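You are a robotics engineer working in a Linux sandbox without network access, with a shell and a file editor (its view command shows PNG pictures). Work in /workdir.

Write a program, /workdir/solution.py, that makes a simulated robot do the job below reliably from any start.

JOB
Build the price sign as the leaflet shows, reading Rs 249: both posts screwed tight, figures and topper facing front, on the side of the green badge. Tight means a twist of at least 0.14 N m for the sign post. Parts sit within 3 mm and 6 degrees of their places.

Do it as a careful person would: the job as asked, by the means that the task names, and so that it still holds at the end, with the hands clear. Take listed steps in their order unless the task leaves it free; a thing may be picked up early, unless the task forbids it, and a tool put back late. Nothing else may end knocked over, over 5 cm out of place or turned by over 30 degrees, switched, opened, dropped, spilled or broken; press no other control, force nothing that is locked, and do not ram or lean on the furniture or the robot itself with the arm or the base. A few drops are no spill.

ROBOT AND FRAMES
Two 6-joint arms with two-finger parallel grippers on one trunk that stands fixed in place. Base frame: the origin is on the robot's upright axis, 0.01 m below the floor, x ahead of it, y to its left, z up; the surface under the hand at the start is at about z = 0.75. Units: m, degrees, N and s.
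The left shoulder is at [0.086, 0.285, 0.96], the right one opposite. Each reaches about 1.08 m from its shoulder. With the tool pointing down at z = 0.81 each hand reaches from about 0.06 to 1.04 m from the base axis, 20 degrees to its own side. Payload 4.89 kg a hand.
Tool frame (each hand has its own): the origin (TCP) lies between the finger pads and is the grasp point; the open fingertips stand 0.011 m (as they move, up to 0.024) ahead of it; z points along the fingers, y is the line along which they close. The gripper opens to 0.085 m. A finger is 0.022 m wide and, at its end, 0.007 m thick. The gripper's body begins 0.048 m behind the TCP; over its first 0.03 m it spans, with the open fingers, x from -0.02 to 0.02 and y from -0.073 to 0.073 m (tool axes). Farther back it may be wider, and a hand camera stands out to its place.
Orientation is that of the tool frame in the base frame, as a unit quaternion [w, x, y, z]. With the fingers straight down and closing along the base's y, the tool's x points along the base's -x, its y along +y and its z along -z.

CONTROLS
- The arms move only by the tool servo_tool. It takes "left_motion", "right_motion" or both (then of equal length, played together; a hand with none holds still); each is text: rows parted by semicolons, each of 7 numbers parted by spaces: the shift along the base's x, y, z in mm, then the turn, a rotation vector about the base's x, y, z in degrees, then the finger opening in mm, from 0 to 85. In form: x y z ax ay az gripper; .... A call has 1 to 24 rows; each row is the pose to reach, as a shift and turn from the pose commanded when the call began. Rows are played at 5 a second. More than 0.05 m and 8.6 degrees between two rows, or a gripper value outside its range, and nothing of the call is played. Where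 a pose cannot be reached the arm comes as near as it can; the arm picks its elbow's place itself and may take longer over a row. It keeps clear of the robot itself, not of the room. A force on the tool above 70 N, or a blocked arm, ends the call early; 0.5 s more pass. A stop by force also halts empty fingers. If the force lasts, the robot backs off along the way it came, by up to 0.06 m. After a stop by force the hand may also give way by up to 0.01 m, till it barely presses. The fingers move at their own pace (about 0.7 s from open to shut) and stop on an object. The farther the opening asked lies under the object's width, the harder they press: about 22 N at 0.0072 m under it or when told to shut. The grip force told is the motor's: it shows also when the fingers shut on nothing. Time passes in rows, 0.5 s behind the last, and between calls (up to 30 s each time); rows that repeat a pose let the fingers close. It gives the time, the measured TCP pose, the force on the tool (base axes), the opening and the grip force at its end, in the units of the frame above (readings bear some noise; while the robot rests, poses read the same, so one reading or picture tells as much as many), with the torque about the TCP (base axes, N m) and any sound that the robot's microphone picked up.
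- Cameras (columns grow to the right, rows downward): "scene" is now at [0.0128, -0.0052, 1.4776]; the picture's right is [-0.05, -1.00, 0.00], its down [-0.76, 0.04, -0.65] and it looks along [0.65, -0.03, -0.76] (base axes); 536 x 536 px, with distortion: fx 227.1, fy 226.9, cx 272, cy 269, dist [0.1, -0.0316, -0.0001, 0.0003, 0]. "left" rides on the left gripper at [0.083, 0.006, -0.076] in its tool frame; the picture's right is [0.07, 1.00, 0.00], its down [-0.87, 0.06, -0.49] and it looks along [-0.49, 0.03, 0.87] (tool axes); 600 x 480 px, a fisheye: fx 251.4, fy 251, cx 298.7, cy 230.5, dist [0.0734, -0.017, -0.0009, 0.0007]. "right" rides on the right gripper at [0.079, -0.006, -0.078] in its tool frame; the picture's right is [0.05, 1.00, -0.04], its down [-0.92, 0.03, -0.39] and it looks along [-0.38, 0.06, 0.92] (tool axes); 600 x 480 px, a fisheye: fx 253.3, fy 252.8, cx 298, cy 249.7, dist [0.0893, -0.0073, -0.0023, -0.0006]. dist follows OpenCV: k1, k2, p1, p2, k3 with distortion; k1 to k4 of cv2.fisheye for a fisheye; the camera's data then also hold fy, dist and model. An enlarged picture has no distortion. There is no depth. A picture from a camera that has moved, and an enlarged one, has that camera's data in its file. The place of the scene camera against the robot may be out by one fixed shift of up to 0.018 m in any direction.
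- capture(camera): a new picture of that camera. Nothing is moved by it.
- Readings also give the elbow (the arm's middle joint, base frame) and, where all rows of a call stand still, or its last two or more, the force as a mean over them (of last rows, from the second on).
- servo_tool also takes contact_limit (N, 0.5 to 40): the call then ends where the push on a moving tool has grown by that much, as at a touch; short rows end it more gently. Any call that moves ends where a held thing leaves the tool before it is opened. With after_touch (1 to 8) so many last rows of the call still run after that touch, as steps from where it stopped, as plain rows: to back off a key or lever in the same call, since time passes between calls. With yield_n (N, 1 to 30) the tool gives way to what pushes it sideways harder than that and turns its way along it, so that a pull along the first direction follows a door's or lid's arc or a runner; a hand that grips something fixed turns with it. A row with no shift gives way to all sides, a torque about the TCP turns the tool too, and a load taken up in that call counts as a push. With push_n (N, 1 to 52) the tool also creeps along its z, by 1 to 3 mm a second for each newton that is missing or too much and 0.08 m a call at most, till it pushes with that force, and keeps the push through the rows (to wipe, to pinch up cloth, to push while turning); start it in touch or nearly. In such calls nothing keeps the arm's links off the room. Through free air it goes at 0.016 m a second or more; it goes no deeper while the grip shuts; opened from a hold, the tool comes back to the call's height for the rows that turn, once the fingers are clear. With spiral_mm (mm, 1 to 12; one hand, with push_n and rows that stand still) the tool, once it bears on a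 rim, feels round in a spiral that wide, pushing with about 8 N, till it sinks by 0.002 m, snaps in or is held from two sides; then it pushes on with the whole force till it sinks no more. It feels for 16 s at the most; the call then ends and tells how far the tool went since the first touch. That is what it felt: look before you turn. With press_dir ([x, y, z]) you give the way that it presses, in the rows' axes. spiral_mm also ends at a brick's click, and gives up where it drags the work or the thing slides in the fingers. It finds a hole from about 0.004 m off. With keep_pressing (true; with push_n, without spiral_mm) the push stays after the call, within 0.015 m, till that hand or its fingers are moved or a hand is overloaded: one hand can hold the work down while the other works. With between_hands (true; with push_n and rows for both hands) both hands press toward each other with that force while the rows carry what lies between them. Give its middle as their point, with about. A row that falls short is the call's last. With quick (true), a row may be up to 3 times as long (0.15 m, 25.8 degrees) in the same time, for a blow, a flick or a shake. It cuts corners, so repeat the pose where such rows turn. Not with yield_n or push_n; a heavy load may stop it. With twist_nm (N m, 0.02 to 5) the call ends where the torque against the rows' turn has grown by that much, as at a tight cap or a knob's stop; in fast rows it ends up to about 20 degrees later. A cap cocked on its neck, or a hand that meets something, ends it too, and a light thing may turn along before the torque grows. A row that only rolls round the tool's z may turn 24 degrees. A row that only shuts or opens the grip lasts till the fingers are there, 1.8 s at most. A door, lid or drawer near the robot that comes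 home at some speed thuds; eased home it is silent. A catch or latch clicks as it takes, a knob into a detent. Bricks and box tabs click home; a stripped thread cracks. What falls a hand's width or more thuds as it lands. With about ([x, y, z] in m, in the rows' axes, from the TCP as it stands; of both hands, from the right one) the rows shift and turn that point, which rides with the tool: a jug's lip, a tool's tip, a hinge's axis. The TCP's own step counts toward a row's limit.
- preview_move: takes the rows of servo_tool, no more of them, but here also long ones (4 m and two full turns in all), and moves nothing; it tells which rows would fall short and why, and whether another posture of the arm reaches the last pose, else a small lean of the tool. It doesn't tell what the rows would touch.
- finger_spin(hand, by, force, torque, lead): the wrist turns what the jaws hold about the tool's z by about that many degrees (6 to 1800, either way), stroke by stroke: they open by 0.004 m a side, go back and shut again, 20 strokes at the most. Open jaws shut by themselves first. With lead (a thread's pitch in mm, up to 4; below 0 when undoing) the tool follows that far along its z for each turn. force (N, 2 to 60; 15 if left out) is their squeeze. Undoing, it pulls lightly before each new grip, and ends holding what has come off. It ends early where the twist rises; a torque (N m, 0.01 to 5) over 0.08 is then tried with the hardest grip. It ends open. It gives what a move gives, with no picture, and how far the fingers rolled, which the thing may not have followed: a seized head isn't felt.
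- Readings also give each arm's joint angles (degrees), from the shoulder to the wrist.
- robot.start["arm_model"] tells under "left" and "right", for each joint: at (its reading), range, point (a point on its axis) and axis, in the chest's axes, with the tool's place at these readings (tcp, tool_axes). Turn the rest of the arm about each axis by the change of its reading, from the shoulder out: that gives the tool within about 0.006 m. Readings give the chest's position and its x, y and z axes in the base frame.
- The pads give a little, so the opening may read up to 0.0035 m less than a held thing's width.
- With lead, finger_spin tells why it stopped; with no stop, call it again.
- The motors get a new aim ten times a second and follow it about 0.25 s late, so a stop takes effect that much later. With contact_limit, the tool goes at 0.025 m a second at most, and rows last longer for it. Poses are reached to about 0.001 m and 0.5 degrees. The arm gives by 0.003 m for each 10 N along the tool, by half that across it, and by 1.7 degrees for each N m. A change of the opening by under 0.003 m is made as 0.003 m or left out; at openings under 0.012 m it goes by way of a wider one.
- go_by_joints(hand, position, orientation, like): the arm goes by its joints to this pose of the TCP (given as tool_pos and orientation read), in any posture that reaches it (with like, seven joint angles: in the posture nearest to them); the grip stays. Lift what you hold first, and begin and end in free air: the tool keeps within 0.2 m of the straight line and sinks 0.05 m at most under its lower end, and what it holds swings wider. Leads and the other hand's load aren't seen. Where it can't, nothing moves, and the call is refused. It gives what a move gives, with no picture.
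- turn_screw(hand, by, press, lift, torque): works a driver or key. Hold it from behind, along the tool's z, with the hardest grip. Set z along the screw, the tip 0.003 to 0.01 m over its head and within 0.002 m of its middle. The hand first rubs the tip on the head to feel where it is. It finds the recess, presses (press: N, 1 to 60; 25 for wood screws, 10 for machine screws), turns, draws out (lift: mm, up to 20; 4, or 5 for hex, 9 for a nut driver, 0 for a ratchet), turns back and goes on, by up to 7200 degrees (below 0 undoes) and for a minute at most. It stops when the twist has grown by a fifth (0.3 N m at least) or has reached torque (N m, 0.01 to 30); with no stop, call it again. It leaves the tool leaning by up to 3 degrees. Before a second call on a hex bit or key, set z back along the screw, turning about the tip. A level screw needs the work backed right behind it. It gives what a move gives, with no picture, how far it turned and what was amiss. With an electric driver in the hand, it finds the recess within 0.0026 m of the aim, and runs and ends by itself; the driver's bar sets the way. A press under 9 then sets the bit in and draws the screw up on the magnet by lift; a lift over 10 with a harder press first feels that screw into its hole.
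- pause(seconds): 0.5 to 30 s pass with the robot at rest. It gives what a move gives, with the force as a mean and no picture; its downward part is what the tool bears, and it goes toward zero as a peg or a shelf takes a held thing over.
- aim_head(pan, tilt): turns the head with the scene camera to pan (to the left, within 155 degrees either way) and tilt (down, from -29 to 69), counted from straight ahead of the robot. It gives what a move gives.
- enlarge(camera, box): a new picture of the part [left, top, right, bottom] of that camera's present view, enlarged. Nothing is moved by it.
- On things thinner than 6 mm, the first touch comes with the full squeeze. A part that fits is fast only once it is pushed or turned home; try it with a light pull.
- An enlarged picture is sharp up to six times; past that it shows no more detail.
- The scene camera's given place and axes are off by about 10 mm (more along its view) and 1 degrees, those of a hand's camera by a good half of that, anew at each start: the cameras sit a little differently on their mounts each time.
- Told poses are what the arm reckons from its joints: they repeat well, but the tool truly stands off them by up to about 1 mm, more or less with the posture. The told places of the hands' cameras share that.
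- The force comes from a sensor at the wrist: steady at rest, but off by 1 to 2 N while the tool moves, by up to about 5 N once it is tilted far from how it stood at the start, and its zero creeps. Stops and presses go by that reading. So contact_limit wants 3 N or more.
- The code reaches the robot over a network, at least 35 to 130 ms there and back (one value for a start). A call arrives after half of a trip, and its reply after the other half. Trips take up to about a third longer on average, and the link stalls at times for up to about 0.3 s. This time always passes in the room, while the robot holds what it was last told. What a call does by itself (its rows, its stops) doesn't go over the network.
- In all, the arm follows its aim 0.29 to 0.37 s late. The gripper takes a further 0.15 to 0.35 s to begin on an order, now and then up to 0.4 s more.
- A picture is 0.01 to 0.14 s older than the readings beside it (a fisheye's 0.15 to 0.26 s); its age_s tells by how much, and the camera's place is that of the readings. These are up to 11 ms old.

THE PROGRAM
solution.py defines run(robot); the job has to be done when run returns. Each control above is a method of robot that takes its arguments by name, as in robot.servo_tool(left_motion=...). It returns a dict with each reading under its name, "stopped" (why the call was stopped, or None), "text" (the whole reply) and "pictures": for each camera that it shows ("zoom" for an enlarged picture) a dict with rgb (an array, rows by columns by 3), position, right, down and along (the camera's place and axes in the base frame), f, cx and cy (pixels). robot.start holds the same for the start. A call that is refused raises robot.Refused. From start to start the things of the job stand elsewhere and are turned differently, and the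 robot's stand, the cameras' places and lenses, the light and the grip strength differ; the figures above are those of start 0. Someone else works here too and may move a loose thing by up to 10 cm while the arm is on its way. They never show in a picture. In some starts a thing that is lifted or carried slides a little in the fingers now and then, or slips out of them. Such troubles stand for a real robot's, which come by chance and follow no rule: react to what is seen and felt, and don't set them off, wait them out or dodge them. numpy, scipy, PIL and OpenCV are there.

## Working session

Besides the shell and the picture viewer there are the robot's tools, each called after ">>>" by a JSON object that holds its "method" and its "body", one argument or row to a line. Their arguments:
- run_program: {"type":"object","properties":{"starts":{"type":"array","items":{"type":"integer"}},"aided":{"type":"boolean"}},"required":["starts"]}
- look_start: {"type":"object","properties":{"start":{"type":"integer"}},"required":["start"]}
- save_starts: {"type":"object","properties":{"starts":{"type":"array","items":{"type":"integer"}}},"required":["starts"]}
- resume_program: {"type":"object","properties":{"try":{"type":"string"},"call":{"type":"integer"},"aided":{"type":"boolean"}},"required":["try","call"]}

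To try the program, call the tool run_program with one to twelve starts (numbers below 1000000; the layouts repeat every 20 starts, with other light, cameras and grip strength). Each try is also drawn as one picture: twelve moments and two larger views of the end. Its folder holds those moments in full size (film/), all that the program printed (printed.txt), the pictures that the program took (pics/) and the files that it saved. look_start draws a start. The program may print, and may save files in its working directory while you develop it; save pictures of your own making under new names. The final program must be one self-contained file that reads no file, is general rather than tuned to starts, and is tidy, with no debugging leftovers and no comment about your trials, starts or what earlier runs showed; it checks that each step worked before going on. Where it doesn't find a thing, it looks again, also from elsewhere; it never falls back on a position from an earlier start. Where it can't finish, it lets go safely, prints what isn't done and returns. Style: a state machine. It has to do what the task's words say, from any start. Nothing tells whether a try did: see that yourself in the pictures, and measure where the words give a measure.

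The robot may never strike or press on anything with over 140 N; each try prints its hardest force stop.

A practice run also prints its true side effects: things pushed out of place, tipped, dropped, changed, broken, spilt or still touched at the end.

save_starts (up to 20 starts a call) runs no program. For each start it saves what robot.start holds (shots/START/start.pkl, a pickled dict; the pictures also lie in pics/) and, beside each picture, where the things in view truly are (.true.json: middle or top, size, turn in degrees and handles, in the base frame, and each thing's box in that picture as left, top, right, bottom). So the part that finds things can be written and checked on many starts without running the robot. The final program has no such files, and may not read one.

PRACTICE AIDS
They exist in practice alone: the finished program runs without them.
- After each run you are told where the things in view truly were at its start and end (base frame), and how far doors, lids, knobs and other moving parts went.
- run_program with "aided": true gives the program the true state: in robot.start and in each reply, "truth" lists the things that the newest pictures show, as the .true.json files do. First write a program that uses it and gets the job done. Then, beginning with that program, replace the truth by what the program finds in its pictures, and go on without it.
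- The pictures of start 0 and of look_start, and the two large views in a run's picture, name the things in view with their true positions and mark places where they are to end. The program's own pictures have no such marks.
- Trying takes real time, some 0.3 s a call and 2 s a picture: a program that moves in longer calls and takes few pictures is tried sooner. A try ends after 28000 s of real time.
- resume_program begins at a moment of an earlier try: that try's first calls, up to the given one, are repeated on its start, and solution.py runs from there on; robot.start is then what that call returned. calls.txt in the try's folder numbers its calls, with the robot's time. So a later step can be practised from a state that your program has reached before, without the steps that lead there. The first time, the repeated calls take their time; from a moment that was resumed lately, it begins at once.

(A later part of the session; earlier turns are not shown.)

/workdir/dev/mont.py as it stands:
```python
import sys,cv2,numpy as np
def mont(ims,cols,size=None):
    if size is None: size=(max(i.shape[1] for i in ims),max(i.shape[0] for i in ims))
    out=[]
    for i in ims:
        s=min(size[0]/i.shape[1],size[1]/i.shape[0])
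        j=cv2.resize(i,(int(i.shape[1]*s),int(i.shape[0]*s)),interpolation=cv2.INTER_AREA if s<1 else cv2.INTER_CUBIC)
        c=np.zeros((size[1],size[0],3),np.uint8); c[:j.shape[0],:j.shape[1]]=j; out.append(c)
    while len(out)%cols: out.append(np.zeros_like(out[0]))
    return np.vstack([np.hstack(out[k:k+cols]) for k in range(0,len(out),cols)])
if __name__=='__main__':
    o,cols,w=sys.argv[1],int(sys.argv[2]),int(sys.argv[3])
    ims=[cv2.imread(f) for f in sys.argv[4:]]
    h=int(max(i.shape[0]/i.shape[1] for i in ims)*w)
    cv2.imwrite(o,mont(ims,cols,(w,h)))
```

```bash
cd /workdir && cat src/40_arm.py src/45_plan.py src/47_hands.py
```

```text
# ----------------------------------------------------------------------------
# The arms. Poses are given in the job frame: its origin lies under the foot's
# middle, x runs along the price, y away from the badge and z up.
# ----------------------------------------------------------------------------

class Setback(Exception):
    """A step did not work out."""


def tool_pose(at, pointing, camera_side):
    z = unit(np.array(pointing, float))
    y = unit(np.cross(z, camera_side))
    pose = shift(at)
    pose[:3, :3] = np.array([np.cross(y, z), y, z]).T
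    return pose


def from_above(at, side, tilt=0.0):
    """The tool pointing down with its camera at the bearing side; tilt leans it over to that side."""
    return shift(at) @ turn(side * Z) @ turn(tilt * Y) @ tool_pose(0 * Z, -Z, X)


class Arm:
    ROW_MM, ROW_DEGREES, ROLL_DEGREES, MOST_ROWS = 45.0, 8.3, 23.0, 24

    def __init__(self, robot, name, readings):
        self.robot, self.name, self.readings = robot, name, readings
        self.side = -1 if name == "left" else 1
        self.outward = 90 - 90 * self.side
        self.load, self.in_hand = None, np.eye(4)
        self.job = np.eye(4)
        self.mount_error = np.eye(4)
        self.commanded = self.told
        self.opening = 85.0
        self.lens = robot.capture(camera=name)["pictures"][name]
        self.told_mount = inverse(self.told) @ camera_pose(self.lens)
        model = robot.start["arm_model"][name]
        points, axes = 1000 * np.array(model["point"]), np.array(model["axis"])
        self.shoulder = points[0] + 1000 * np.array(robot.start["chest position"])
        self.sideways = (points[5] - points[0]) @ axes[1]
        self.length = sum(np.linalg.norm(np.cross(points[b] - points[a], axes[1])) for a, b in ((1, 3), (3, 4)))
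        self.wrist_link = abs((points[6] - points[5]) @ axes[5])
        self.hand_length = abs((1000 * np.array(model["tcp"]) - points[5]) @ axes[6])
        self.roll_limit = model["range"][6][1] - 5

    # Readings.

    def note(self, reply):
        self.readings.update(reply)
        if self.load:
            self.load.pose = self.pose @ self.in_hand

    def hold(self, thing):
        """Notes that the thing, as it is now, rides with the hand."""
        self.load, self.in_hand = thing, inverse(self.pose) @ thing.pose

    @property
    def told(self):
        w, *xyz = self.readings[self.name + "_orientation"]
        pose = shift(1000 * np.array(self.readings[self.name + "_tool_pos"]))
        pose[:3, :3] = Rotation.from_quat([*xyz, w]).as_matrix()
        return pose

    @property
    def pose(self):
        return inverse(self.job) @ self.told

    @property
    def aim(self):
        return inverse(self.job) @ self.commanded

    @property
    def mount(self):
        return self.told_mount @ self.mount_error

    @property
    def width(self):
        return 1000 * self.readings[self.name + "_width"]

    @property
    def force(self):
        return np.array(self.readings[self.name + "_wrist_force"]) @ self.job[:3, :3]

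    @property
    def twist(self):
        return self.readings[self.name + "_ft_torque"][2]

    @property
    def gripper(self):
        return self.gripper_at(self.pose, self.width)

    def gripper_at(self, pose, opening):
        return Thing("gripper", gripper_shape(opening, place(self.mount)), pose)

    # Kinematics.

    def wrist(self, pose):
        """The arm's stretch, the wrist's sideways bend, and the tool's pose with the last joint at zero."""
        told = self.job @ pose
        pointing = told[:3, 2]
        span = place(told) - self.hand_length * pointing - self.shoulder
        plane = np.arctan2(span[1], span[0]) - np.arcsin(np.clip(self.sideways / np.hypot(*span[:2]), -1, 1))
        normal = np.array([-np.sin(plane), np.cos(plane), 0])
        outward = unit(np.cross(pointing, normal))
        stretch = np.linalg.norm(span - self.wrist_link * outward - self.sideways * normal)
        bend = np.degrees(np.arcsin(abs(pointing @ normal)))
        return stretch, bend, inverse(self.job) @ tool_pose(place(told), pointing, -outward)

    def roll_of(self, pose):
        return heading(inverse(self.wrist(pose)[2]) @ pose)

    def rolled(self, pose, roll):
        return self.wrist(pose)[2] @ turn(roll * Z)

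    def reaches(self, *poses):
        return all(170 < stretch < self.length - 8 and bend < 65 and abs(self.roll_of(pose)) < self.roll_limit
                   for pose in poses for stretch, bend, _ in [self.wrist(pose)])

    def path(self, start, goal, step):
        """Rows along a straight line, turning the way that the last joint allows."""
        rolls = self.roll_of(start), self.roll_of(goal)
        turning = np.linalg.norm(rotation_between(start, goal))
        count = int(np.ceil(max(distance(place(start), place(goal)) / step, turning / self.ROW_DEGREES) - 1e-3))
        while count:
            rows = []
            for share in np.arange(1, count + 1) / count:
                between = (1 - share) * start + share * goal
                between[:3, 2] = unit(between[:3, 2])
                rows.append(self.rolled(between, np.interp(share, (0, 1), rolls)))
            widest = max(np.linalg.norm(rotation_between(a, b)) for a, b in zip([start] + rows, rows))
            if widest <= self.ROW_DEGREES:
                return rows
            if count > 200:
                raise Setback(f"the {self.name} arm has no smooth way to its goal")
            count = int(np.ceil(count * widest / self.ROW_DEGREES))
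        return []

    # Moves.

    def play(self, rows, **options):
        """Plays poses as rows. Returns why the robot stopped early, or None."""
        for first in range(0, len(rows), self.MOST_ROWS):
            poses = [self.job @ row for row in rows[first:first + self.MOST_ROWS]]
            numbers = [(*(place(pose) - place(self.commanded)), *rotation_between(self.commanded, pose),
                        self.opening) for pose in poses]
            text = "; ".join(" ".join(f"{value:.3f}" for value in row) for row in numbers)
            self.note(self.robot.servo_tool(**{self.name + "_motion": text}, **options))
            self.commanded = poses[-1]
            if self.readings["stopped"] or "push_n" in options or not self.is_at(self.aim, 2.5, 1.5):
                self.commanded = self.told
            if self.readings["stopped"]:
                return self.readings["stopped"]
        return None

    def is_at(self, goal, mm, degrees):
        return (distance(place(self.pose), place(goal)) < mm
                and np.linalg.norm(rotation_between(self.pose, goal)) < degrees)

    def move(self, *goals, step=ROW_MM, roughly=False):
        """Moves through free air from pose to pose."""
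        starts = (self.aim, *goals)
        stopped = self.play([row for start, goal in zip(starts, goals) for row in self.path(start, goal, step)])
        if stopped or not (roughly or self.is_at(goals[-1], 5, 3)):
            raise Setback(f"the {self.name} hand did not get there ({stopped or 'out of reach'})")

    def feel(self, goal, force, step=4.0):
        """Moves gently towards the goal; True if it touched something on the way."""
        return bool(self.play(self.path(self.aim, goal, step), contact_limit=force))

    def trim(self, goal, tolerance=0.2, tries=4):
        """Corrects the last bit. The servo ignores tiny steps, so each goes by a small detour."""
        for _ in range(tries):
            error = np.r_[place(goal) - place(self.pose), rotation_between(self.pose, goal)]
            if np.linalg.norm(np.cross(error[:3], goal[:3, 2])) < tolerance and np.linalg.norm(error[3:]) < 0.25:
                return
            aim = nudged(self.aim, 0.8 * error)
            self.play([aim @ shift(-3 * Z) @ turn(1.5 * Z), aim])

    def roll(self, degrees, step=ROLL_DEGREES, lead=0.0, **options):
        """Turns clockwise about the tool's axis, advancing by lead a turn. Returns why it stopped, or None."""
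        calls = int(np.ceil(abs(degrees) / 165))
        for _ in range(calls):
            count = int(np.ceil(abs(degrees) / calls / step))
            angles = degrees / calls * np.arange(1, count + 1) / count
            stopped = self.play([self.aim @ turn(angle * Z) @ shift(lead * angle / 360 * Z) for angle in angles],
                                **options)
            if stopped:
                return stopped
        return None

    def grip(self, opening):
        self.opening = float(np.clip(opening, 0, 85))
        self.play([self.aim])

    def rest(self):
        self.note(self.robot.pause(seconds=0.5))

    def look(self, points, blockers=()):
        """An enlarged picture of the points; the arm has to be at rest."""
        box = zoom_box(self.lens, self.pose @ self.mount, points)
        picture = self.robot.enlarge(camera=self.name, box=box)["pictures"]["zoom"]
        pose = inverse(self.job) @ camera_pose(picture) @ self.mount_error
        return View(picture, pose, [self.gripper, *blockers])

    def viewpoint(self, eye, side, tilt=0.0):
        """A tool pose in reach that brings the camera to the eye, or as near as may be."""
        pose = from_above(eye, side, tilt) @ shift(-place(self.mount))
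        homeward = unit((apply(inverse(self.job), self.shoulder) - eye) * (1, 1, 0))
        for _ in range(30):
            pose = self.rolled(pose, np.clip(self.roll_of(pose), 2 - self.roll_limit, self.roll_limit - 2))
            if self.reaches(pose):
                break
            pose = shift((10 if self.wrist(pose)[0] > self.length / 2 else -10) * homeward) @ pose
        return pose


# ----------------------------------------------------------------------------
# The leaflet's steps, and the ways to take hold of the parts.
# ----------------------------------------------------------------------------

# A part's place over the foot's middle, the kinds that carry it, and how far it goes in.
Step = namedtuple("Step", "name kind label x z carriers depth")
FRAME_SEAT = FOOT_TOP + POST_SHOULDER
STEPS = [
    *(Step(f"{side} post", "post", None, x, FOOT_TOP, ("foot",), STUD_TOP - FOOT_TOP)
      for side, x in (("right", STUD_X), ("left", -STUD_X))),
    Step("frame", "frame", None, 0, FRAME_SEAT, ("foot", "post"), POST_TOP - POST_SHOULDER),
    *(Step(f"tile {label}", "tile", label, (slot - 1.5) * SLOT_PITCH, FRAME_SEAT + SLOT_FLOOR, ("frame",),
           FRAME_TOP - SLOT_FLOOR) for slot, label in enumerate(("Rs", "2", "4", "9"))),
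    Step("topper", "topper", "offer", 0, FRAME_SEAT + FRAME_TOP - HOLE_DEPTH, ("frame",), HOLE_DEPTH),
]

# The tool's pose in the part's frame, the width held, the opening before, and how much worse than the best it is.
Grasp = namedtuple("Grasp", "pose width opening cost")


def top_grasps(part, scale):
    """Holds from the part's top, as it is put in."""
    width, depths, offsets, tilts = {
        "post": (16, (41, 30, 22), (0,), (0,)),
        "frame": (12.2, (32, 22, 13), (0, -SLOT_PITCH, SLOT_PITCH), (0, -15, 15)),
        "tile": (5, (20,), (0, -7, 7), (0,)),
        "topper": (8, (32, 20), (0, -25, 25), (0, -15, 15)),
    }[part.kind]
    sides = range(0, 360, 15 if part.kind == "post" else 180)
    for depth, offset, tilt, side, play in itertools.product(depths, offsets, tilts, sides, (16, 9)):
        tips = (scale * offset, 0, part.shape.high[2] - scale * depth)
        cost = (depths[0] - depth) / 10 + abs(offset) / 15 + abs(tilt) / 8 + (16 - play) / 5
        yield Grasp(from_above(tips, side, tilt) @ shift(-fingertip(width) * Z), scale * width, width + play, cost)


def side_grasps(part):
    """Holds from above on a part that lies, which leave its top free for the other hand."""
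    up, (half_length, half_thick, height) = part.pose[2, :3], part.shape.high
    if part.kind == "post":
        width = 2 * half_length
        holds = [(z * Z - 7 * up, -Z, abs(z - 10) / 4) for z in (10, 14, 6, 18, 2)]
    else:
        up = np.sign(up[1]) * Y
        ground = (1 - half_thick) * up
        if part.kind == "tile":
            width = 2 * half_length
            holds = [(ground + height / 2 * Z, side * Z, 1 + side) for side in (-1, 1)]
            holds += [(ground + z * Z, -Z, 1) for z in (10, 20, 40) if part.label]
        else:
            bottom = part.shape.boxes[0, 2, 0]
            width = height - bottom
            holds = [(ground + (x, 0, (bottom + height) / 2), np.sign(x) * X, abs(x) / 20) for x in (-46, 46)]
    for (tips, camera_side, cost), play in itertools.product(holds, (14, 8)):
        pose = tool_pose(tips, -up, camera_side) @ shift(-fingertip(width) * Z)
        yield Grasp(pose, width, width + play, cost + (14 - play) / 5)


def best_grasp(arm, scene, part, grasps):
    """The merit of the hold in reach that keeps best clear of other things, and that hold."""
    best = (-np.inf, None)
    for grasp in sorted(grasps, key=lambda grasp: grasp.cost):
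        poses = [part.pose @ grasp.pose @ shift(-back * Z) for back in (0, 35, 70)]
        if 7 - grasp.cost > best[0] and arm.reaches(*poses):
            room = min(scene.room_for(arm.gripper_at(pose, grasp.opening), part) for pose in poses)
            merit = min(room, 5) + min(room, 20) / 10 - grasp.cost
            if room > 0.5 and merit > best[0]:
                best = (merit, grasp)
    return best


class Hands:
    """Both arms over the scene: how they get about, and how they look at it."""

    LOOSE_TOP = FOOT_TOP + TOPPER_TOP
    LEAFLET_Y = 190.0

    def __init__(self, robot):
        readings = dict(robot.start)
        self.arms = [Arm(robot, name, readings) for name in ("left", "right")]
        self.scene = Scene(1.0)

    def other(self, arm):
        return self.arms[arm is self.arms[0]]

    def nearest_first(self, point):
        return sorted(self.arms, key=lambda arm: -arm.side * point[0])

    def travel(self, arm, goal, roughly=False):
        """Up, across above everything on the way, and down to the goal."""
        if arm.is_at(goal, 3, 2):
            return
        ends = (arm.aim, goal)
        top, hang = self.LOOSE_TOP, 35.0
        way = np.linspace(place(arm.aim), place(goal), 30) * (1, 1, 0)
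        if self.scene.foot.clearance(way).min() < 135:
            top = max(top, *(thing.corners[:, 2].max() for thing in self.scene.sign))
        if arm.load:
            hang = max(hang, *(end[2, 3] - apply(end @ arm.in_hand, arm.load.shape.corners)[:, 2].min() for end in ends))
        arm.move(*(shift(max(0.0, top + hang + 22 - end[2, 3]) * Z) @ end for end in ends), goal, roughly=roughly)

    def park(self, arm):
        self.go_to_view(arm, np.array([330.0 * arm.side, -260, 330]), -90)

    def go_to_view(self, arm, eye, side, tilt=0.0):
        pose = arm.viewpoint(np.minimum(eye, (np.inf, self.LEAFLET_Y, np.inf)), side, tilt)
        while self.scene.room_for(arm.gripper_at(pose, 85)) < 15:
            pose = shift(10 * Z) @ pose
        arm.opening = arm.opening if arm.load else 85.0
        self.travel(arm, pose, roughly=True)

    def view_from(self, arm, eye, side, tilt, points):
        self.go_to_view(arm, np.array(eye, float), side, tilt)
        arm.rest()
        return arm.look(points)

    def watch(self, arm, point):
        """Puts the arm's camera before the point, to look at it from the front."""
        side = -90 + 22 * arm.side
        self.go_to_view(arm, point + apply(turn(side * Z), (265, 0, 135)), side, 50)

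    def views_of(self, arm, points):
        """The points as this hand and as the other hand see them."""
        arm.rest()
        return [one.look(points, [self.other(one).gripper]) for one in (arm, self.other(arm))]

    def calibrate(self, arm):
        """Ties the arm and its camera to the foot. Returns the kit's scale."""
        s, views, corners = arm.side, [], []
        self.park(self.other(arm))
        for *eye, side, tilt in ((150 * s, -30, 210, arm.outward, 25), (50 * s, -10, 210, arm.outward, 0),
                                 (100 * s, -50, 220, -90, 0), (0, -170, 170, -90, 35), (0, -60, 330, -90, 0),
                                 (0, 30, 220, -90, 0), (-100 * s, -50, 220, -90, 0),
                                 (-50 * s, -10, 210, 180 - arm.outward, 0)):
            view = self.view_from(arm, eye, side, tilt, block(FOOT_TOP * Z, (112, 55, 0)))
            for foot, pixels in find_badge(view, FOOT_TOP):
                if abs(heading(foot)) < 60:
                    views.append(view)
                    corners.append(pixels)
        if len(views) < 5:
            raise Setback(f"the {arm.name} camera does not see the badge")
        job, mount_error, scale, support = calibrate(views, corners, arm.job)
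        if support < 0.8:
            raise Setback(f"the {arm.name} camera's views of the foot do not agree")
        arm.job, arm.mount_error = job, mount_error
        return scale

    def survey(self, spot, wanted=None):
        """Looks at the work surface round the spot from three sides."""
        centre = np.array([*spot[:2], 30.0])
        arm = self.nearest_first(centre)[0]
        self.park(self.other(arm))
        views = [self.view_from(arm, centre + apply(turn(side * Z), (90, 0, 255)), side, 0, block(centre, (135, 135, 0)))
                 for side in (90 - 75 * arm.side, -90, 90 + 75 * arm.side)]
        self.scene.update(views, centre, wanted)

    def read(self, thing):
        """Looks at the printed side of a standing tile or topper until it can be read."""
        arm = self.nearest_first(thing.middle)[0]
        for swing in (0, 30, -30, 0):
            if thing.label or not thing.stands:
                return
            self.park(self.other(arm))
            side = heading(thing.pose) - 90 + swing
            unread = [other.corners for other in self.scene.loose
                      if other.kind == thing.kind and not other.label and distance(other.middle, thing.middle) < 130]
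            eye = thing.middle * (1, 1, 0) + apply(turn(side * Z), (105, 0, 200))
            self.scene.read([self.view_from(arm, eye, side, 0, np.vstack(unread))])
```

```bash
cd /workdir && cat src/50_job.py; cat dev/trace.py dev/build.sh
```

```text
# ----------------------------------------------------------------------------
# The job, as a state machine. Each state's method returns the next state.
# ----------------------------------------------------------------------------

class State(enum.Enum):
    FIND_FOOT = "find_foot"
    CALIBRATE = "calibrate"
    FIND_PART = "find_part"
    PICK = "pick"
    HAND_OVER = "hand_over"
    ALIGN = "align"
    INSERT = "insert"
    SCREW = "screw"
    CHECK = "check"
    RECOVER = "recover"
    FINISH = "finish"
    END = "end"


class Job:
    STATIONS = [(-225, 10), (225, 10), (0, 0), (-220, -170), (0, -170), (220, -170), (-420, 0), (420, 0)]
    IN_THE_FINGERS = (1.5, 0.7, 1.5, 0.4, 2.0, 0.5)
    SLID = (5.0, 0.7, 6.0, 0.4, 7.0, 0.5)
    MOST_SETBACKS = 6

    def __init__(self, robot):
        self.robot = robot
        self.hands = Hands(robot)
        self.steps = list(STEPS)
        self.arm = self.hands.arms[0]
        self.part = self.grasp = None
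        self.last_seen = None
        self.setbacks = 0
        self.failed = None

    @property
    def scene(self):
        return self.hands.scene

    @property
    def helper(self):
        return self.hands.other(self.arm)

    @property
    def step(self):
        return self.steps[0]

    @property
    def carriers(self):
        return [thing for thing in self.scene.sign if thing.kind in self.step.carriers]

    def seat(self, height=0.0):
        """The present part's place, or a pose so much above it."""
        carrier = self.carriers[0]
        base = FRAME_SEAT if carrier.kind == "frame" else 0.0
        return carrier.pose @ shift(self.scene.scale * np.array([self.step.x, 0, self.step.z - base]) + height * Z)

    def tool_over_seat(self, arm, in_hand, height):
        """The tool's pose with the part so high above its place. A post may be turned at will."""
        pose = self.seat(height) @ inverse(in_hand)
        if self.step.kind == "post":
            pose = self.seat(height) @ turn((arm.outward - heading(pose)) * Z) @ inverse(in_hand)
        return pose

    def can_insert(self, arm, grasp):
        return arm.reaches(*(self.tool_over_seat(arm, inverse(grasp.pose), height)
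                             for height in (0, self.step.depth + 8)))

    def run(self):
        state = State.FIND_FOOT
        while state is not State.END:
            try:
                state = getattr(self, state.value)()
            except (Setback, self.robot.Refused) as setback:
                print(f"Setback in {state.value}: {setback}")
                self.failed, self.setbacks = state, self.setbacks + 1
                if state is State.FINISH:
                    state = State.END
                else:
                    state = State.RECOVER if self.setbacks <= self.MOST_SETBACKS else State.FINISH
        print("Not done: " + ", ".join(step.name for step in self.steps) if self.steps else "The sign is built.")

    def find_foot(self):
        lens = self.robot.capture(camera="scene")["pictures"]["scene"]
        box = zoom_box(lens, camera_pose(lens), block((700, 0, 770), (220, 250, 0)))
        picture = self.robot.enlarge(camera="scene", box=box)["pictures"]["zoom"]
        found = find_badge(View(picture, camera_pose(picture)), 770)
        if not found:
            raise Setback("the badge is not in sight")
        for arm in self.hands.arms:
            arm.job = found[0][0]
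        return State.CALIBRATE

    def calibrate(self):
        self.hands.scene = Scene(np.mean([self.hands.calibrate(arm) for arm in self.hands.arms]))
        for station in self.STATIONS[1::-1]:
            self.hands.survey(station)
        return State.FIND_PART

    def find_part(self):
        home = (225 if self.step.kind == "tile" else -225, 10)
        stations = sorted(self.STATIONS, key=lambda station: distance(station, self.last_seen or home))
        if not self.last_seen and self.choose_part():
            return State.PICK
        for station in [self.last_seen] * bool(self.last_seen) + stations:
            self.hands.survey(station, self.step.kind)
            if self.choose_part():
                self.last_seen = None
                return State.PICK
        raise Setback(f"the {self.step.name} is nowhere to be taken")

    def choose_part(self):
        """Picks out the part, the arm and the hold for this step. False if there is none."""
        parts = [thing for thing in self.scene.loose if thing.kind == self.step.kind]
        for part in parts:
            if not any(other.label == self.step.label for other in parts):
                self.hands.read(part)
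        best = -np.inf
        for part in [part for part in parts if part.label == self.step.label]:
            for far, arm in enumerate(self.hands.nearest_first(part.middle)):
                if part.stands:
                    grasps = [grasp._replace(cost=grasp.cost + 0.5 * (grasp.pose[0, 0] * arm.side < 0))
                              for grasp in top_grasps(part, self.scene.scale) if self.can_insert(arm, grasp)]
                else:
                    grasps = side_grasps(part)
                merit, grasp = best_grasp(arm, self.scene, part, grasps)
                if merit - 3 * far > best:
                    best, self.arm, self.part, self.grasp = merit - 3 * far, arm, part, grasp
        return best > -np.inf

    def pick(self):
        arm, part, grasp = self.arm, self.part, self.grasp
        self.hands.park(self.helper)
        self.last_seen = tuple(part.middle[:2])

        def above(height):
            pose = part.pose @ grasp.pose
            return pose @ shift((max(height, pose[2, 3] + 30) - pose[2, 3]) / pose[2, 2] * Z)

        arm.opening = 85.0
        self.hands.travel(arm, above(130))
        arm.rest()
        view = arm.look(block(part.middle, np.ptp(part.corners, axis=0) / 2 + (15, 15, 0)))
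        if settle(part, [view], (1.5, 1.5, 0.3, 0.2, 0.2, 2), self.scene.but(part), restarts=3).support < 0.5:
            self.scene.loose.remove(part)
            raise Setback(f"the {self.step.name} is no longer where it was")
        arm.grip(grasp.opening)
        arm.move(above(122))
        goal = part.pose @ grasp.pose
        if arm.feel(goal, 5, step=5) and not arm.is_at(goal, 2.5, 3):
            raise Setback(f"the hand met something on its way to the {self.step.name}")
        self.close_on(arm, part, grasp)
        self.scene.loose.remove(part)
        arm.move(shift(20 * Z) @ arm.aim, step=5)
        self.last_seen = None
        return State.ALIGN if part.stands else State.HAND_OVER

    def close_on(self, arm, part, grasp):
        arm.grip(0)
        if not max(grasp.width - 3.6, 2) < arm.width < grasp.width + 2:
            raise Setback(f"the fingers did not close on the {self.step.name}")
        arm.hold(part)
        arm.in_hand = shift(-apply(arm.in_hand, part.shape.middle)[1] * part.stands * Y) @ arm.in_hand

    def measure_load(self, carriers=()):
        """Measures how the part sits in the fingers, and where its carriers are."""
        arm, part = self.arm, self.part
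        points = np.vstack([part.corners, apply(self.seat(), part.shape.corners)] if carriers else [part.corners])
        views = self.hands.views_of(arm, block(points.mean(0), np.ptp(points, axis=0) / 2 + (20, 20, 5)))
        pads, others = arm.pose @ shift(12 * Z), self.scene.but(part, *carriers)
        settle(part, views, self.SLID, self.scene.but(part), pads, restarts=15)
        support = settle_together(part, pads, self.IN_THE_FINGERS, carriers, views, others)
        if part.support < 0.4:
            raise Setback(f"the {self.step.name} cannot be made out in the fingers")
        arm.hold(part)
        if support < 0.4:
            raise Setback("the sign is not where it was")
        return views

    def hand_over(self):
        giver, taker, part = self.arm, self.helper, self.part
        pose, grasp = self.plan_hand_over()
        self.hands.travel(giver, pose)
        taker.opening = grasp.opening + 6
        self.hands.travel(taker, part.pose @ grasp.pose @ shift(-65 * Z))
        view = self.measure_load()[1]
        goal = shift(place(taker.pose @ taker.mount) - view.eye) @ part.pose @ grasp.pose
        taker.move(goal @ shift(-55 * Z))
        if taker.feel(goal, 5, step=5):
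            raise Setback("the hands met something as they closed in")
        self.close_on(taker, part, grasp)
        giver.load, self.arm = None, taker
        giver.grip(giver.width + 16)
        giver.move(giver.aim @ shift(-70 * Z), step=15)
        self.grasp = grasp
        self.hands.park(giver)
        return State.ALIGN

    def plan_hand_over(self):
        """A pose in which the hand offers the part's top to the other hand, and that hand's hold."""
        giver, taker, part = self.arm, self.helper, self.part
        grasps = [grasp for grasp in top_grasps(part, self.scene.scale)
                  if not grasp.cost and abs(grasp.pose[1, 1]) > 0.99 and self.can_insert(taker, grasp)]
        for height, ahead, swing in itertools.product((140, 200, 260), (170, 230, 110), (0, -20, 20, -40, 40)):
            spot = shift(place(self.scene.foot.pose) + (0, -ahead, height)) @ turn(swing * Z)
            pose = spot @ tool_pose(0 * Z, (-giver.side, 0, -1), Z) @ inverse(tool_pose(0 * Z, Z, giver.in_hand[:3, 2]))
            offered = Thing(part.kind, part.shape, pose @ giver.in_hand)
            for grasp in sorted(grasps, key=lambda grasp: (offered.pose @ grasp.pose)[1, 0]):
                hold = offered.pose @ grasp.pose
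                bodies = (offered, giver.gripper_at(pose, giver.width), taker.gripper_at(hold, grasp.opening))
                if (giver.reaches(pose) and taker.reaches(hold, hold @ shift(-65 * Z))
                        and min(self.scene.room_for(body) for body in bodies) > 20):
                    return pose, grasp
        raise Setback("the hands cannot meet")

    def align(self):
        arm, depth = self.arm, self.scene.scale * self.step.depth
        self.hands.travel(arm, self.tool_over_seat(arm, arm.in_hand, depth + 22), roughly=True)
        self.hands.watch(self.helper, place(self.seat(depth)))
        self.measure_load(self.carriers)
        arm.move(self.tool_over_seat(arm, arm.in_hand, depth + 5), step=10)
        self.measure_load(self.carriers)
        arm.trim(self.tool_over_seat(arm, arm.in_hand, depth + 3), tries=2)
        return State.INSERT

    def insert(self):
        arm, part = self.arm, self.part
        proud = THREAD_LENGTH if part.kind == "post" else 0.0
        down = place(self.seat(proud - 2.5)) - place(part.pose)
        arm.feel(shift(down[2] * self.seat()[:3, 2]) @ arm.aim, 4, step=2)
        if (inverse(self.seat(proud)) @ part.pose)[2, 3] > 2.5:
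            arm.move(shift(8 * Z) @ arm.aim)
            raise Setback(f"the {self.step.name} did not go home")
        arm.load = None
        self.scene.sign.append(part)
        arm.grip(arm.width + 11)
        return State.SCREW if part.kind == "post" else State.CHECK

    def screw(self):
        arm, scale = self.arm, self.scene.scale
        for _ in range(8):
            height = (inverse(self.seat()) @ self.part.pose)[2, 3].clip(0, THREAD_LENGTH)
            self.take_post(height + 41 * scale, 26, -160)
            start = arm.roll_of(arm.pose)
            stopped = arm.roll(320, lead=THREAD_PITCH, twist_nm=0.1)
            self.part.pose = self.seat(height - THREAD_PITCH * (arm.roll_of(arm.pose) - start) / 360)
            arm.grip(26)
            if stopped and self.tighten():
                return State.CHECK
        raise Setback(f"the {self.step.name} does not get tight")

    def take_post(self, tips_height, opening, roll):
        """Grips the post on its stud, with the last joint at roll."""
        arm = self.arm
        arm.opening = opening
        arm.roll(roll - arm.roll_of(arm.aim))
        goal = arm.rolled(self.seat(tips_height + fingertip(20)) @ from_above(0 * Z, 0), roll)
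        arm.feel(goal, 5)
        arm.trim(goal, tolerance=0.5, tries=1)
        free = arm.twist
        arm.grip(0)
        if arm.width < 10:
            raise Setback(f"the {self.step.name} is not on its stud")
        return free

    def tighten(self):
        arm = self.arm
        height = (inverse(self.seat()) @ self.part.pose)[2, 3].clip(0, THREAD_LENGTH)
        free = self.take_post(height + self.scene.scale * POST_TOP - 71, 36, -40)
        twists = []
        for _ in range(12):
            arm.roll(6, step=3)
            twists.append(arm.twist - free)
            if np.mean(twists[-3:]) > 0.2:
                break
        arm.grip(36)
        return np.mean(twists[-3:]) > 0.15

    def check(self):
        arm, part = self.arm, self.part
        arm.move(shift(45 * Z) @ arm.aim, step=15)
        arm.opening = 85.0
        arm.move(shift(45 * Z) @ self.tool_over_seat(arm, inverse(self.grasp.pose), 0), roughly=True)
        views = self.hands.views_of(arm, block(part.middle, np.ptp(part.corners, axis=0) / 2 + (20, 20, 5)))
        part.pose = self.seat()
        settle_together(part, shift(part.middle), (1, 1, 3, 1, 2, 1), self.carriers, views,
                        self.scene.but(part, *self.carriers))
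        if part.support < 0.4 or distance(place(part.pose), place(self.seat())) > 2:
            raise Setback(f"the {self.step.name} does not sit in its place")
        self.steps.pop(0)
        self.setbacks = 0
        return State.FIND_PART if self.steps else State.FINISH

    def recover(self):
        if self.failed in (State.FIND_FOOT, State.CALIBRATE):
            return State.FIND_FOOT
        self.arm.rest()
        for arm in (self.helper, self.arm):
            if arm.load and arm.width < 1.5:
                self.last_seen, arm.load = tuple(arm.load.middle[:2]), None
            if not arm.load and arm.opening < 85:
                arm.grip(max(arm.opening, arm.width + 10))
                arm.move(arm.aim @ shift(-70 * Z), step=15, roughly=True)
        if self.arm.load:
            return State.ALIGN if self.grasp.pose[2, 2] < -0.5 else State.HAND_OVER
        return State.FINISH if self.part in self.scene.sign else State.FIND_PART

    def finish(self):
        for arm in (self.helper, self.arm):
            self.hands.park(arm)
        return State.END


def run(robot):
    Job(robot).run()


# ---- development logging ----
import builtins, pickle, time, traceback
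_f = open('out.txt', 'w'); _R = {}; _DUMP = {'views': [], 'events': []}
np.set_printoptions(precision=2, suppress=True, linewidth=200, legacy='1.25')
def log(*a): builtins.print('%6.1f' % _R.get('time', 0), *a, file=_f, flush=True)
def print(*a): log('PRINT', *a); builtins.print(*a)
def six(p): return np.r_[place(p), rotation_between(np.eye(4), p)]
def _wrap(owner, name, after=None, before=None):
    old = getattr(owner, name) if owner else globals()[name]
    def new(*a, **k):
        b = before(*a, **k) if before else None
        r = old(*a, **k)
        if after: after(r, b, *a, **k)
        return r
    if owner: setattr(owner, name, new)
    else: globals()[name] = new
_n = [0]
def _v(r, b, self, picture, pose, blockers=()):
    _n[0] += 1; self.number = _n[0]
    _DUMP['views'].append(dict(number=_n[0], meta={k: v for k, v in picture.items() if k != 'rgb'}, pose=pose, blockers=[(x.shape.boxes, x.pose) for x in blockers]))
_wrap(View, '__init__', _v)
def _note(r, b, self, reply):
    _R.update(reply)
    t = reply['text']
    if reply['stopped'] or 'ound' in t or 'reach' in t: log('   !', self.name, (reply['stopped'] or '')[:110], '|', ' '.join(l[:160] for l in t.split('\n') if 'ound' in l or 'reach' in l), 'F', self.force, 'w%.1f' % self.width)
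_wrap(Arm, 'note', _note)
def _th(t): return (t.kind, t.pose.copy(), t.label, t.support)
def _truth(job, word=''):
    return [(t['name'], apply(inverse(job.arm.job), 1000 * np.array(t['centre'])), t.get('yaw'), t.get('tilt')) for t in _R.get('truth', []) if word in t['name']]
def _save(): pickle.dump(_DUMP, open('data.pkl', 'wb'))
def _state(name):
    def before(self):
        log('==', name, self.steps[0].name if self.steps else '', self.arm.name, 'call', _calls[0], 'cpu %.0f' % time.process_time())
        _DUMP['events'].append(('state', name, _n[0], _calls[0], dict(scale=self.scene.scale, sign=[_th(t) for t in self.scene.sign], loose=[_th(t) for t in self.scene.loose], fixtures=self.scene.fixtures, arms=[(a.job, a.mount_error) for a in self.hands.arms], steps=len(self.steps))))
    return before
for _s in State:
    if _s is not State.END: _wrap(Job, _s.value, before=_state(_s.value))
_wrap(None, 'calibrate', lambda r, b, V, *a: log('  cal', len(V), place(r[0]), '%.2f' % heading(r[0]), six(r[1]), 'scale %.4f sup %.2f' % r[2:]))
_wrap(Scene, 'update', lambda r, b, self, V, c, w=None: log('  survey', [v.number for v in V], c[:2], w, '; '.join('%s%s %s h%.0f l%.0f %.2f' % (t.kind, '' if t.label is None else '=' + t.label, t.middle.round().astype(int), heading(t.pose), lean(t.pose), t.support) for t in self.loose)))
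_wrap(None, 'read_front', lambda r, b, t, V, o: r[0] and len(V) < 3 and log('   read', [v.number for v in V], t.middle.round(), '%.2f' % r[0], repr(r[1])))
def _set(r, b, t, V, *a, **k):
    if len(V) < 3:
        log('   settle', t.kind, [v.number for v in V], 'moved', six(inverse(b) @ t.pose), 'sup %.2f' % t.support); _DUMP['events'].append(('fit', [(v.number, v.pose) for v in V], [_th(t)], b))
_wrap(None, 'settle', _set, lambda t, *a, **k: t.pose.copy())
def _tog(r, b, t, ax, sp, C, V, o):
    log('   together', six(inverse(b[0]) @ t.pose), 'sup %.2f' % t.support, 'carrier', six(inverse(b[1][0]) @ C[0].pose) if C else '', '%.2f' % r, 'cam', V[1].eye - b[2]); _DUMP['events'].append(('fit', [(v.number, v.pose) for v in V], [_th(x) for x in (t, *C)], b[0]))
_wrap(None, 'settle_together', _tog, lambda t, ax, sp, C, V, o: (t.pose.copy(), [c.pose.copy() for c in C], V[1].eye))
_wrap(Job, 'choose_part', lambda r, b, self: log('  choose', r, *((self.arm.name, self.part.middle, 'side %.0f' % heading(self.part.pose @ self.grasp.pose), place(self.grasp.pose), self.grasp[1:], 'room %.1f' % self.scene.room_for(self.arm.gripper_at(self.part.pose @ self.grasp.pose, self.grasp.opening), self.part)) if r else ())))
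_wrap(Arm, 'grip', lambda r, b, self, o: o == 0 and log('   grip', self.name, 'w %.1f' % self.width, 'F', self.force, self.readings[self.name + '_grip_force']))
_wrap(Arm, 'roll', lambda r, b, self, d, **k: self.opening == 0 and log('   roll %.0f -> %.0f' % (d, self.roll_of(self.pose)), 'tw %.3f' % self.twist, 'F', self.force))
_J = []
def _off(self): return six(inverse(_J[0].seat()) @ self.load.pose) if self.load else ''
_wrap(Arm, 'feel', lambda r, b, self, g, *a, **k: log('   feel', self.name, r, 'left', place(g) - place(self.pose), 'F', self.force, 'off', _off(self)))
_wrap(Arm, 'trim', lambda r, b, self, g, *a, **k: log('   trim', place(g) - place(self.pose), 'off', _off(self)))
_calls = [0]
class _Robot:
    def __init__(self, robot): self._r = robot; self.start = robot.start; self.Refused = robot.Refused
    def __getattr__(self, name):
        def call(**k):
            _calls[0] += 1
            return getattr(self._r, name)(**k)
        return call
def run(robot):
    try:
        _J.append(Job(_Robot(robot))); _J[0].run()
    except Exception:
        log(traceback.format_exc()); builtins.print(traceback.format_exc()[-600:])
    _save()
#!/bin/sh
# dev/build.sh [extra files]: no argument = the final program
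cd /workdir && cat src/*.py "$@" > solution.py && python -m py_compile solution.py && rm -rf __pycache__ && wc -l solution.py
```

```bash
cd /workdir && ls runs | tail -20; ls runs/014_start6; wc -l runs/014_*/out.txt; cat dev/off.py; grep -v "roll \|   read" runs/014_start6/out.txt | cut -c1-220 | sed -n '1,200p' | tail -90
```

```text
012_start2
012_start3
012_start4
012_start7
012_start8
012_start9
013_start0
013_start1
014_start12
014_start17
014_start18
014_start19
014_start2
014_start3
014_start4
014_start5
014_start6
014_start7
014_start8
014_start9
calls.txt
data.pkl
film
film.png
out.txt
pics
printed.txt
solution.py
   234 runs/014_start12/out.txt
   276 runs/014_start17/out.txt
   238 runs/014_start18/out.txt
   232 runs/014_start19/out.txt
    82 runs/014_start2/out.txt
   260 runs/014_start3/out.txt
   220 runs/014_start4/out.txt
   239 runs/014_start5/out.txt
   181 runs/014_start6/out.txt
    72 runs/014_start7/out.txt
   243 runs/014_start8/out.txt
    50 runs/014_start9/out.txt
  2327 total
"""offline helpers: exec the src files and load recorded views"""
import glob,pickle,sys,time,os,json
for _f in sorted(glob.glob('/workdir/src/*.py')): exec(compile(open(_f).read(),_f,'exec'))
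sys.path.insert(0,'/workdir/dev')
from mont import mont
np.set_printoptions(precision=2, suppress=True, linewidth=200)
def zooms(run): return sorted(glob.glob(run+'/pics/*zoom.png'),key=lambda f:int(os.path.basename(f).split('_')[0]))
def loadv(run,d):
    rgb=cv2.imread(zooms(run)[d['number']-1])[:,:,::-1]
    v=View(dict(d['meta'],rgb=rgb),d['pose'],[Thing('g',Shape(b),p) for b,p in d['blockers']]); v.raw=rgb
    return v
def data(run): return pickle.load(open(run+'/data.pkl','rb'))
def draw(v,things,k=1,col=(0,255,0)):
    im=cv2.resize(np.ascontiguousarray(v.raw[:,:,::-1]),None,fx=k,fy=k,interpolation=cv2.INTER_CUBIC)
    for t in things:
        b=inverse(t.pose); p=apply(t.pose,t.shape.outline(apply(b,v.eye),b[:3,2])[0])
        if not len(p): continue
        p=p[v.shows(p,[o for o in things if o is not t])]
        for q in (v.project(p)+0.5)*k-0.5: cv2.circle(im,(int(round(q[0])),int(round(q[1]))),0 if k<2 else 1,col,-1)
    return im
def crop(v,things,focus,size=330,pad=12):
    p=v.project(focus.corners); c=(p.min(0)+p.max(0))/2; h=np.ptp(p,axis=0).max()/2+pad; k=size/(2*h)
    M=np.array([[k,0,size/2-k*c[0]],[0,k,size/2-k*c[1]]])
    im=cv2.warpAffine(np.ascontiguousarray(v.raw[:,:,::-1]),M,(size,size),flags=cv2.INTER_CUBIC)
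    e=Edges(v,v.pose,focus.shape,focus.pose,0.7,[o for o in things if o is not focus])
    if len(e.points):
        for q,ok in zip(v.project(apply(focus.pose,e.points))@M[:,:2].T+M[:,2],e.close): cv2.circle(im,(int(round(q[0])),int(round(q[1]))),1,(0,255,0) if ok else (0,0,255),-1)
    return im
 319.3    ! right stopped in row 4 (right hand): the torque grew by the amount asked; the commanded pose is now the measured one |  F [-0.66 -0.38  0.2 ] w15.2
 324.5    feel right False left [-0.02 -0.21 -0.08] F [ 0.25 -0.37 -1.1 ] off 
 325.6    trim [-0.14 -0.12  0.12] off 
 327.0    grip right w 24.8 F [ 0.32 -0.97  0.4 ] 43.1
 334.0 == check left post right call 214 cpu 17
 338.4    together [ 0.02 -0.17  0.71  0.13 -0.14  0.  ] sup 0.97 carrier [ 0.03 -0.14  0.08  0.08 -0.03  0.04] 1.00 cam [-0.22 -0.3   0.01]
 338.4 == find_part frame right call 219 cpu 17
 338.4   choose True left [-217.88   23.76   28.28] side 0 [ 0.    0.   48.86] (11.614690271109088, 28.2, 0.0) room 21.2
 338.4 == pick frame left call 219 cpu 18
 348.2    settle frame [40] moved [-0.14  0.13  0.38  0.11 -0.2  -0.02] sup 0.86
 354.6    feel left False left [0.18 0.2  0.68] F [0.47 0.26 0.2 ] off 
 356.1    grip left w 12.0 F [0.66 0.38 0.4 ] 43.1
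 357.7 == align frame left call 228 cpu 18
 367.9    settle frame [41, 42] moved [-0.67 -0.77 -7.25 -0.4   1.14  0.09] sup 0.51
 367.9    together [ 0.18 -0.08  0.49 -0.06 -0.3  -0.01] sup 0.55 carrier [-0.74  0.15  0.2  -0.1  -0.08  0.  ] 0.86 cam [-0.5   0.6  -0.11]
 374.0    settle frame [43, 44] moved [-0.23  0.33  0.37  0.34 -0.1   0.04] sup 0.53
 374.0    together [ 0.58  0.24  1.26  0.15 -0.64  0.08] sup 0.68 carrier [-0.02  0.21  0.32 -0.05 -0.04 -0.07] 0.84 cam [-0.56  0.86  0.1 ]
 380.1    trim [-0.14  0.36 -0.41] off [ 0.29 -0.18 14.84  0.19 -0.15 -0.09]
 380.1 == insert frame left call 240 cpu 25
 381.6    ! left stopped in row 5 (left hand): the force on the tool changed by as much as was asked; the commanded pose now li |  F [ 0.46 -0.45  0.8 ] w12.0
 381.6    feel left True left [ -0.05   0.46 -13.56] F [ 0.46 -0.45  0.8 ] off [ 0.08 -0.45 10.74  0.09  0.09  0.07]
 382.6 PRINT Setback in insert: the frame did not go home
 382.6 == recover frame left call 242 cpu 25
 383.7 == align frame left call 243 cpu 25
 386.2    settle frame [45, 46] moved [ 0.15 -0.29 -0.44 -0.34  0.12 -0.05] sup 0.62
 386.2    together [-0.12  0.21  0.38  0.16  0.01  0.01] sup 0.66 carrier [ 0.1  -0.16  0.13 -0.   -0.02 -0.02] 0.88 cam [-0.39  0.72  0.24]
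 392.2    settle frame [47, 48] moved [-0.08 -0.29 -0.36 -0.12 -0.01 -0.02] sup 0.63
 392.2    together [-0.07  0.31  0.46  0.25  0.    0.02] sup 0.68 carrier [-0.05  0.13  0.1   0.01 -0.01 -0.  ] 0.84 cam [-0.49  0.96  0.22]
 398.4    trim [ 0.07 -0.05 -0.12] off [-0.16  0.24 14.54  0.21  0.09 -0.19]
 398.4 == insert frame left call 253 cpu 32
 400.0    ! left stopped in row 5 (left hand): the force on the tool changed by as much as was asked; the commanded pose now li |  F [ 0.02 -1.   -0.3 ] w12.0
 400.0    feel left True left [ -0.03  -0.06 -12.44] F [ 0.02 -1.   -0.3 ] off [ 0.33 -0.63 10.04  0.04  0.08 -0.19]
 400.9 PRINT Setback in insert: the frame did not go home
 400.9 == recover frame left call 255 cpu 32
 402.1 == align frame left call 256 cpu 32
 404.6    settle frame [49, 50] moved [ 0.39 -0.4  -0.62 -0.27 -0.05 -0.01] sup 0.62
 404.6    together [-0.26  0.2   0.43  0.14  0.    0.01] sup 0.66 carrier [-0.11 -0.14 -0.04 -0.    0.01  0.01] 0.88 cam [-0.56  0.66  0.3 ]
 410.5    settle frame [51, 52] moved [-0.13 -0.13 -0.24 -0.16 -0.03 -0.02] sup 0.63
 410.5    together [-0.04  0.32  0.42  0.25  0.01  0.03] sup 0.67 carrier [ 0.08  0.06 -0.   -0.02 -0.   -0.01] 0.87 cam [-0.56  0.94  0.19]
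 416.7    trim [ 0.37 -0.27  0.06] off [-0.38  0.15 14.37 -0.13  0.01 -0.1 ]
 416.7 == insert frame left call 266 cpu 39
 418.3    ! left stopped in row 5 (left hand): the force on the tool changed by as much as was asked; the commanded pose now li |  F [ 0.02 -1.   -0.2 ] w12.0
 418.3    feel left True left [  0.12  -0.07 -13.39] F [ 0.02 -1.   -0.2 ] off [ 0.11 -0.67 10.26 -0.13  0.01 -0.1 ]
 419.3 PRINT Setback in insert: the frame did not go home
 419.3 == recover frame left call 268 cpu 39
 420.4 == align frame left call 269 cpu 39
 422.9    settle frame [53, 54] moved [ 0.27 -0.52 -0.39 -0.26  0.01  0.05] sup 0.61
 422.9    together [-0.13  0.23  0.4   0.17  0.    0.01] sup 0.65 carrier [ 0.11 -0.05  0.02  0.   -0.01 -0.02] 0.89 cam [-0.4   0.71  0.26]
 428.8    settle frame [55, 56] moved [-0.05 -0.07 -0.43 -0.14  0.   -0.  ] sup 0.62
 428.8    together [-0.07  0.32  0.47  0.25  0.01  0.02] sup 0.68 carrier [-0.18  0.23 -0.08  0.01  0.01  0.01] 0.86 cam [-0.58  0.98  0.21]
 434.9    trim [ 0.19 -0.17 -0.25] off [-0.15  0.15 14.67 -0.03 -0.04  0.16]
 434.9 == insert frame left call 279 cpu 46
 436.3    ! left stopped in row 4 (left hand): the force on the tool changed by as much as was asked; the commanded pose now li |  F [ 0.94 -0.29  0.3 ] w12.0
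 436.3    feel left True left [  0.39  -0.59 -13.94] F [ 0.94 -0.29  0.3 ] off [ 0.11 -0.41 11.07 -0.03 -0.04  0.16]
 437.3 PRINT Setback in insert: the frame did not go home
 437.3 == recover frame left call 281 cpu 46
 438.4 == align frame left call 282 cpu 46
 440.9    settle frame [57, 58] moved [ 0.1  -0.3  -0.53 -0.2  -0.03 -0.04] sup 0.62
 440.9    together [-0.1   0.17  0.34  0.12  0.01  0.02] sup 0.67 carrier [ 0.02 -0.32  0.03 -0.01 -0.02  0.  ] 0.87 cam [-0.59  0.69  0.18]
 446.9    settle frame [59, 60] moved [ 0.22 -0.15 -0.32 -0.11 -0.01 -0.01] sup 0.62
 446.9    together [-0.12  0.31  0.49  0.23  0.01  0.03] sup 0.69 carrier [ 0.04  0.16  0.1   0.    0.   -0.01] 0.88 cam [-0.57  0.89  0.27]
 452.1    trim [ 0.09 -0.02 -0.58] off [-0.04  0.03 15.    0.02 -0.05 -0.17]
 452.1 == insert frame left call 291 cpu 54
 453.6    ! left stopped in row 4 (left hand): the force on the tool changed by as much as was asked; the commanded pose now li |  F [ 0.56 -0.44  0.1 ] w12.0
 453.6    feel left True left [  0.34   0.11 -14.2 ] F [ 0.56 -0.44  0.1 ] off [-0.16 -0.54 11.2  -0.07  0.03 -0.17]
 454.5 PRINT Setback in insert: the frame did not go home
 454.5 == recover frame left call 293 cpu 54
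 455.6 == align frame left call 294 cpu 54
 458.1    settle frame [61, 62] moved [-0.16 -0.3  -0.61 -0.3   0.   -0.1 ] sup 0.59
 458.1    together [-0.06  0.19  0.67  0.09  0.02  0.02] sup 0.66 carrier [-0.13 -0.06  0.16 -0.01 -0.01 -0.04] 0.90 cam [-0.69  0.8   0.52]
 464.2    settle frame [63, 64] moved [ 0.47  0.07 -0.47 -0.15  0.01  0.01] sup 0.64
 464.2    together [-0.14  0.38  0.52  0.3   0.01  0.03] sup 0.68 carrier [ 0.25  0.24 -0.19  0.02  0.01 -0.01] 0.86 cam [-0.45  1.07  0.26]
 470.1    trim [ 0.15  0.44 -0.1 ] off [-0.08 -0.27 14.53  0.18 -0.07 -0.16]
 470.1 == insert frame left call 304 cpu 61
 471.6    ! left stopped in row 4 (left hand): the force on the tool changed by as much as was asked; the commanded pose now li |  F [ 0.39 -0.76  0.1 ] w12.0
 471.6    feel left True left [ -0.28   0.23 -13.76] F [ 0.39 -0.76  0.1 ] off [ 0.12 -0.48 11.22  0.02 -0.08 -0.16]
 472.5 PRINT Setback in insert: the frame did not go home
 472.5 == recover frame left call 306 cpu 61
 473.7 == align frame left call 307 cpu 61
 476.3    settle frame [65, 66] moved [ 0.07 -0.42 -0.55 -0.3  -0.01 -0.03] sup 0.61
 476.3    together [-0.14  0.28  0.47  0.2   0.01  0.03] sup 0.65 carrier [-0.08  0.01 -0.03 -0.01  0.    0.04] 0.88 cam [-0.49  0.96  0.28]
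 482.7    settle frame [67, 68] moved [-0.2  -0.47 -0.32 -0.13 -0.01 -0.05] sup 0.62
 482.7    together [-0.08  0.3   0.41  0.22  0.01  0.03] sup 0.68 carrier [-0.14 -0.17 -0.04 -0.01 -0.01 -0.03] 0.87 cam [-0.68  0.95  0.15]
 489.1    trim [-0.15 -0.93 -0.17] off [-0.06  0.62 14.6  -0.32  0.23  0.3 ]
 489.1 == insert frame left call 317 cpu 68
 490.6    ! left stopped in row 4 (left hand): the force on the tool changed by as much as was asked; the commanded pose now li |  F [0.1  0.01 1.  ] w12.0
 490.6    feel left True left [ -0.23  -1.25 -14.67] F [0.1  0.01 1.  ] off [ 0.17  0.76 12.   -0.31  0.06  0.29]
 491.5 PRINT Setback in insert: the frame did not go home
 491.5 == finish frame left call 319 cpu 68
 497.6 PRINT Not done: frame, tile Rs, tile 2, tile 4, tile 9, topper
```

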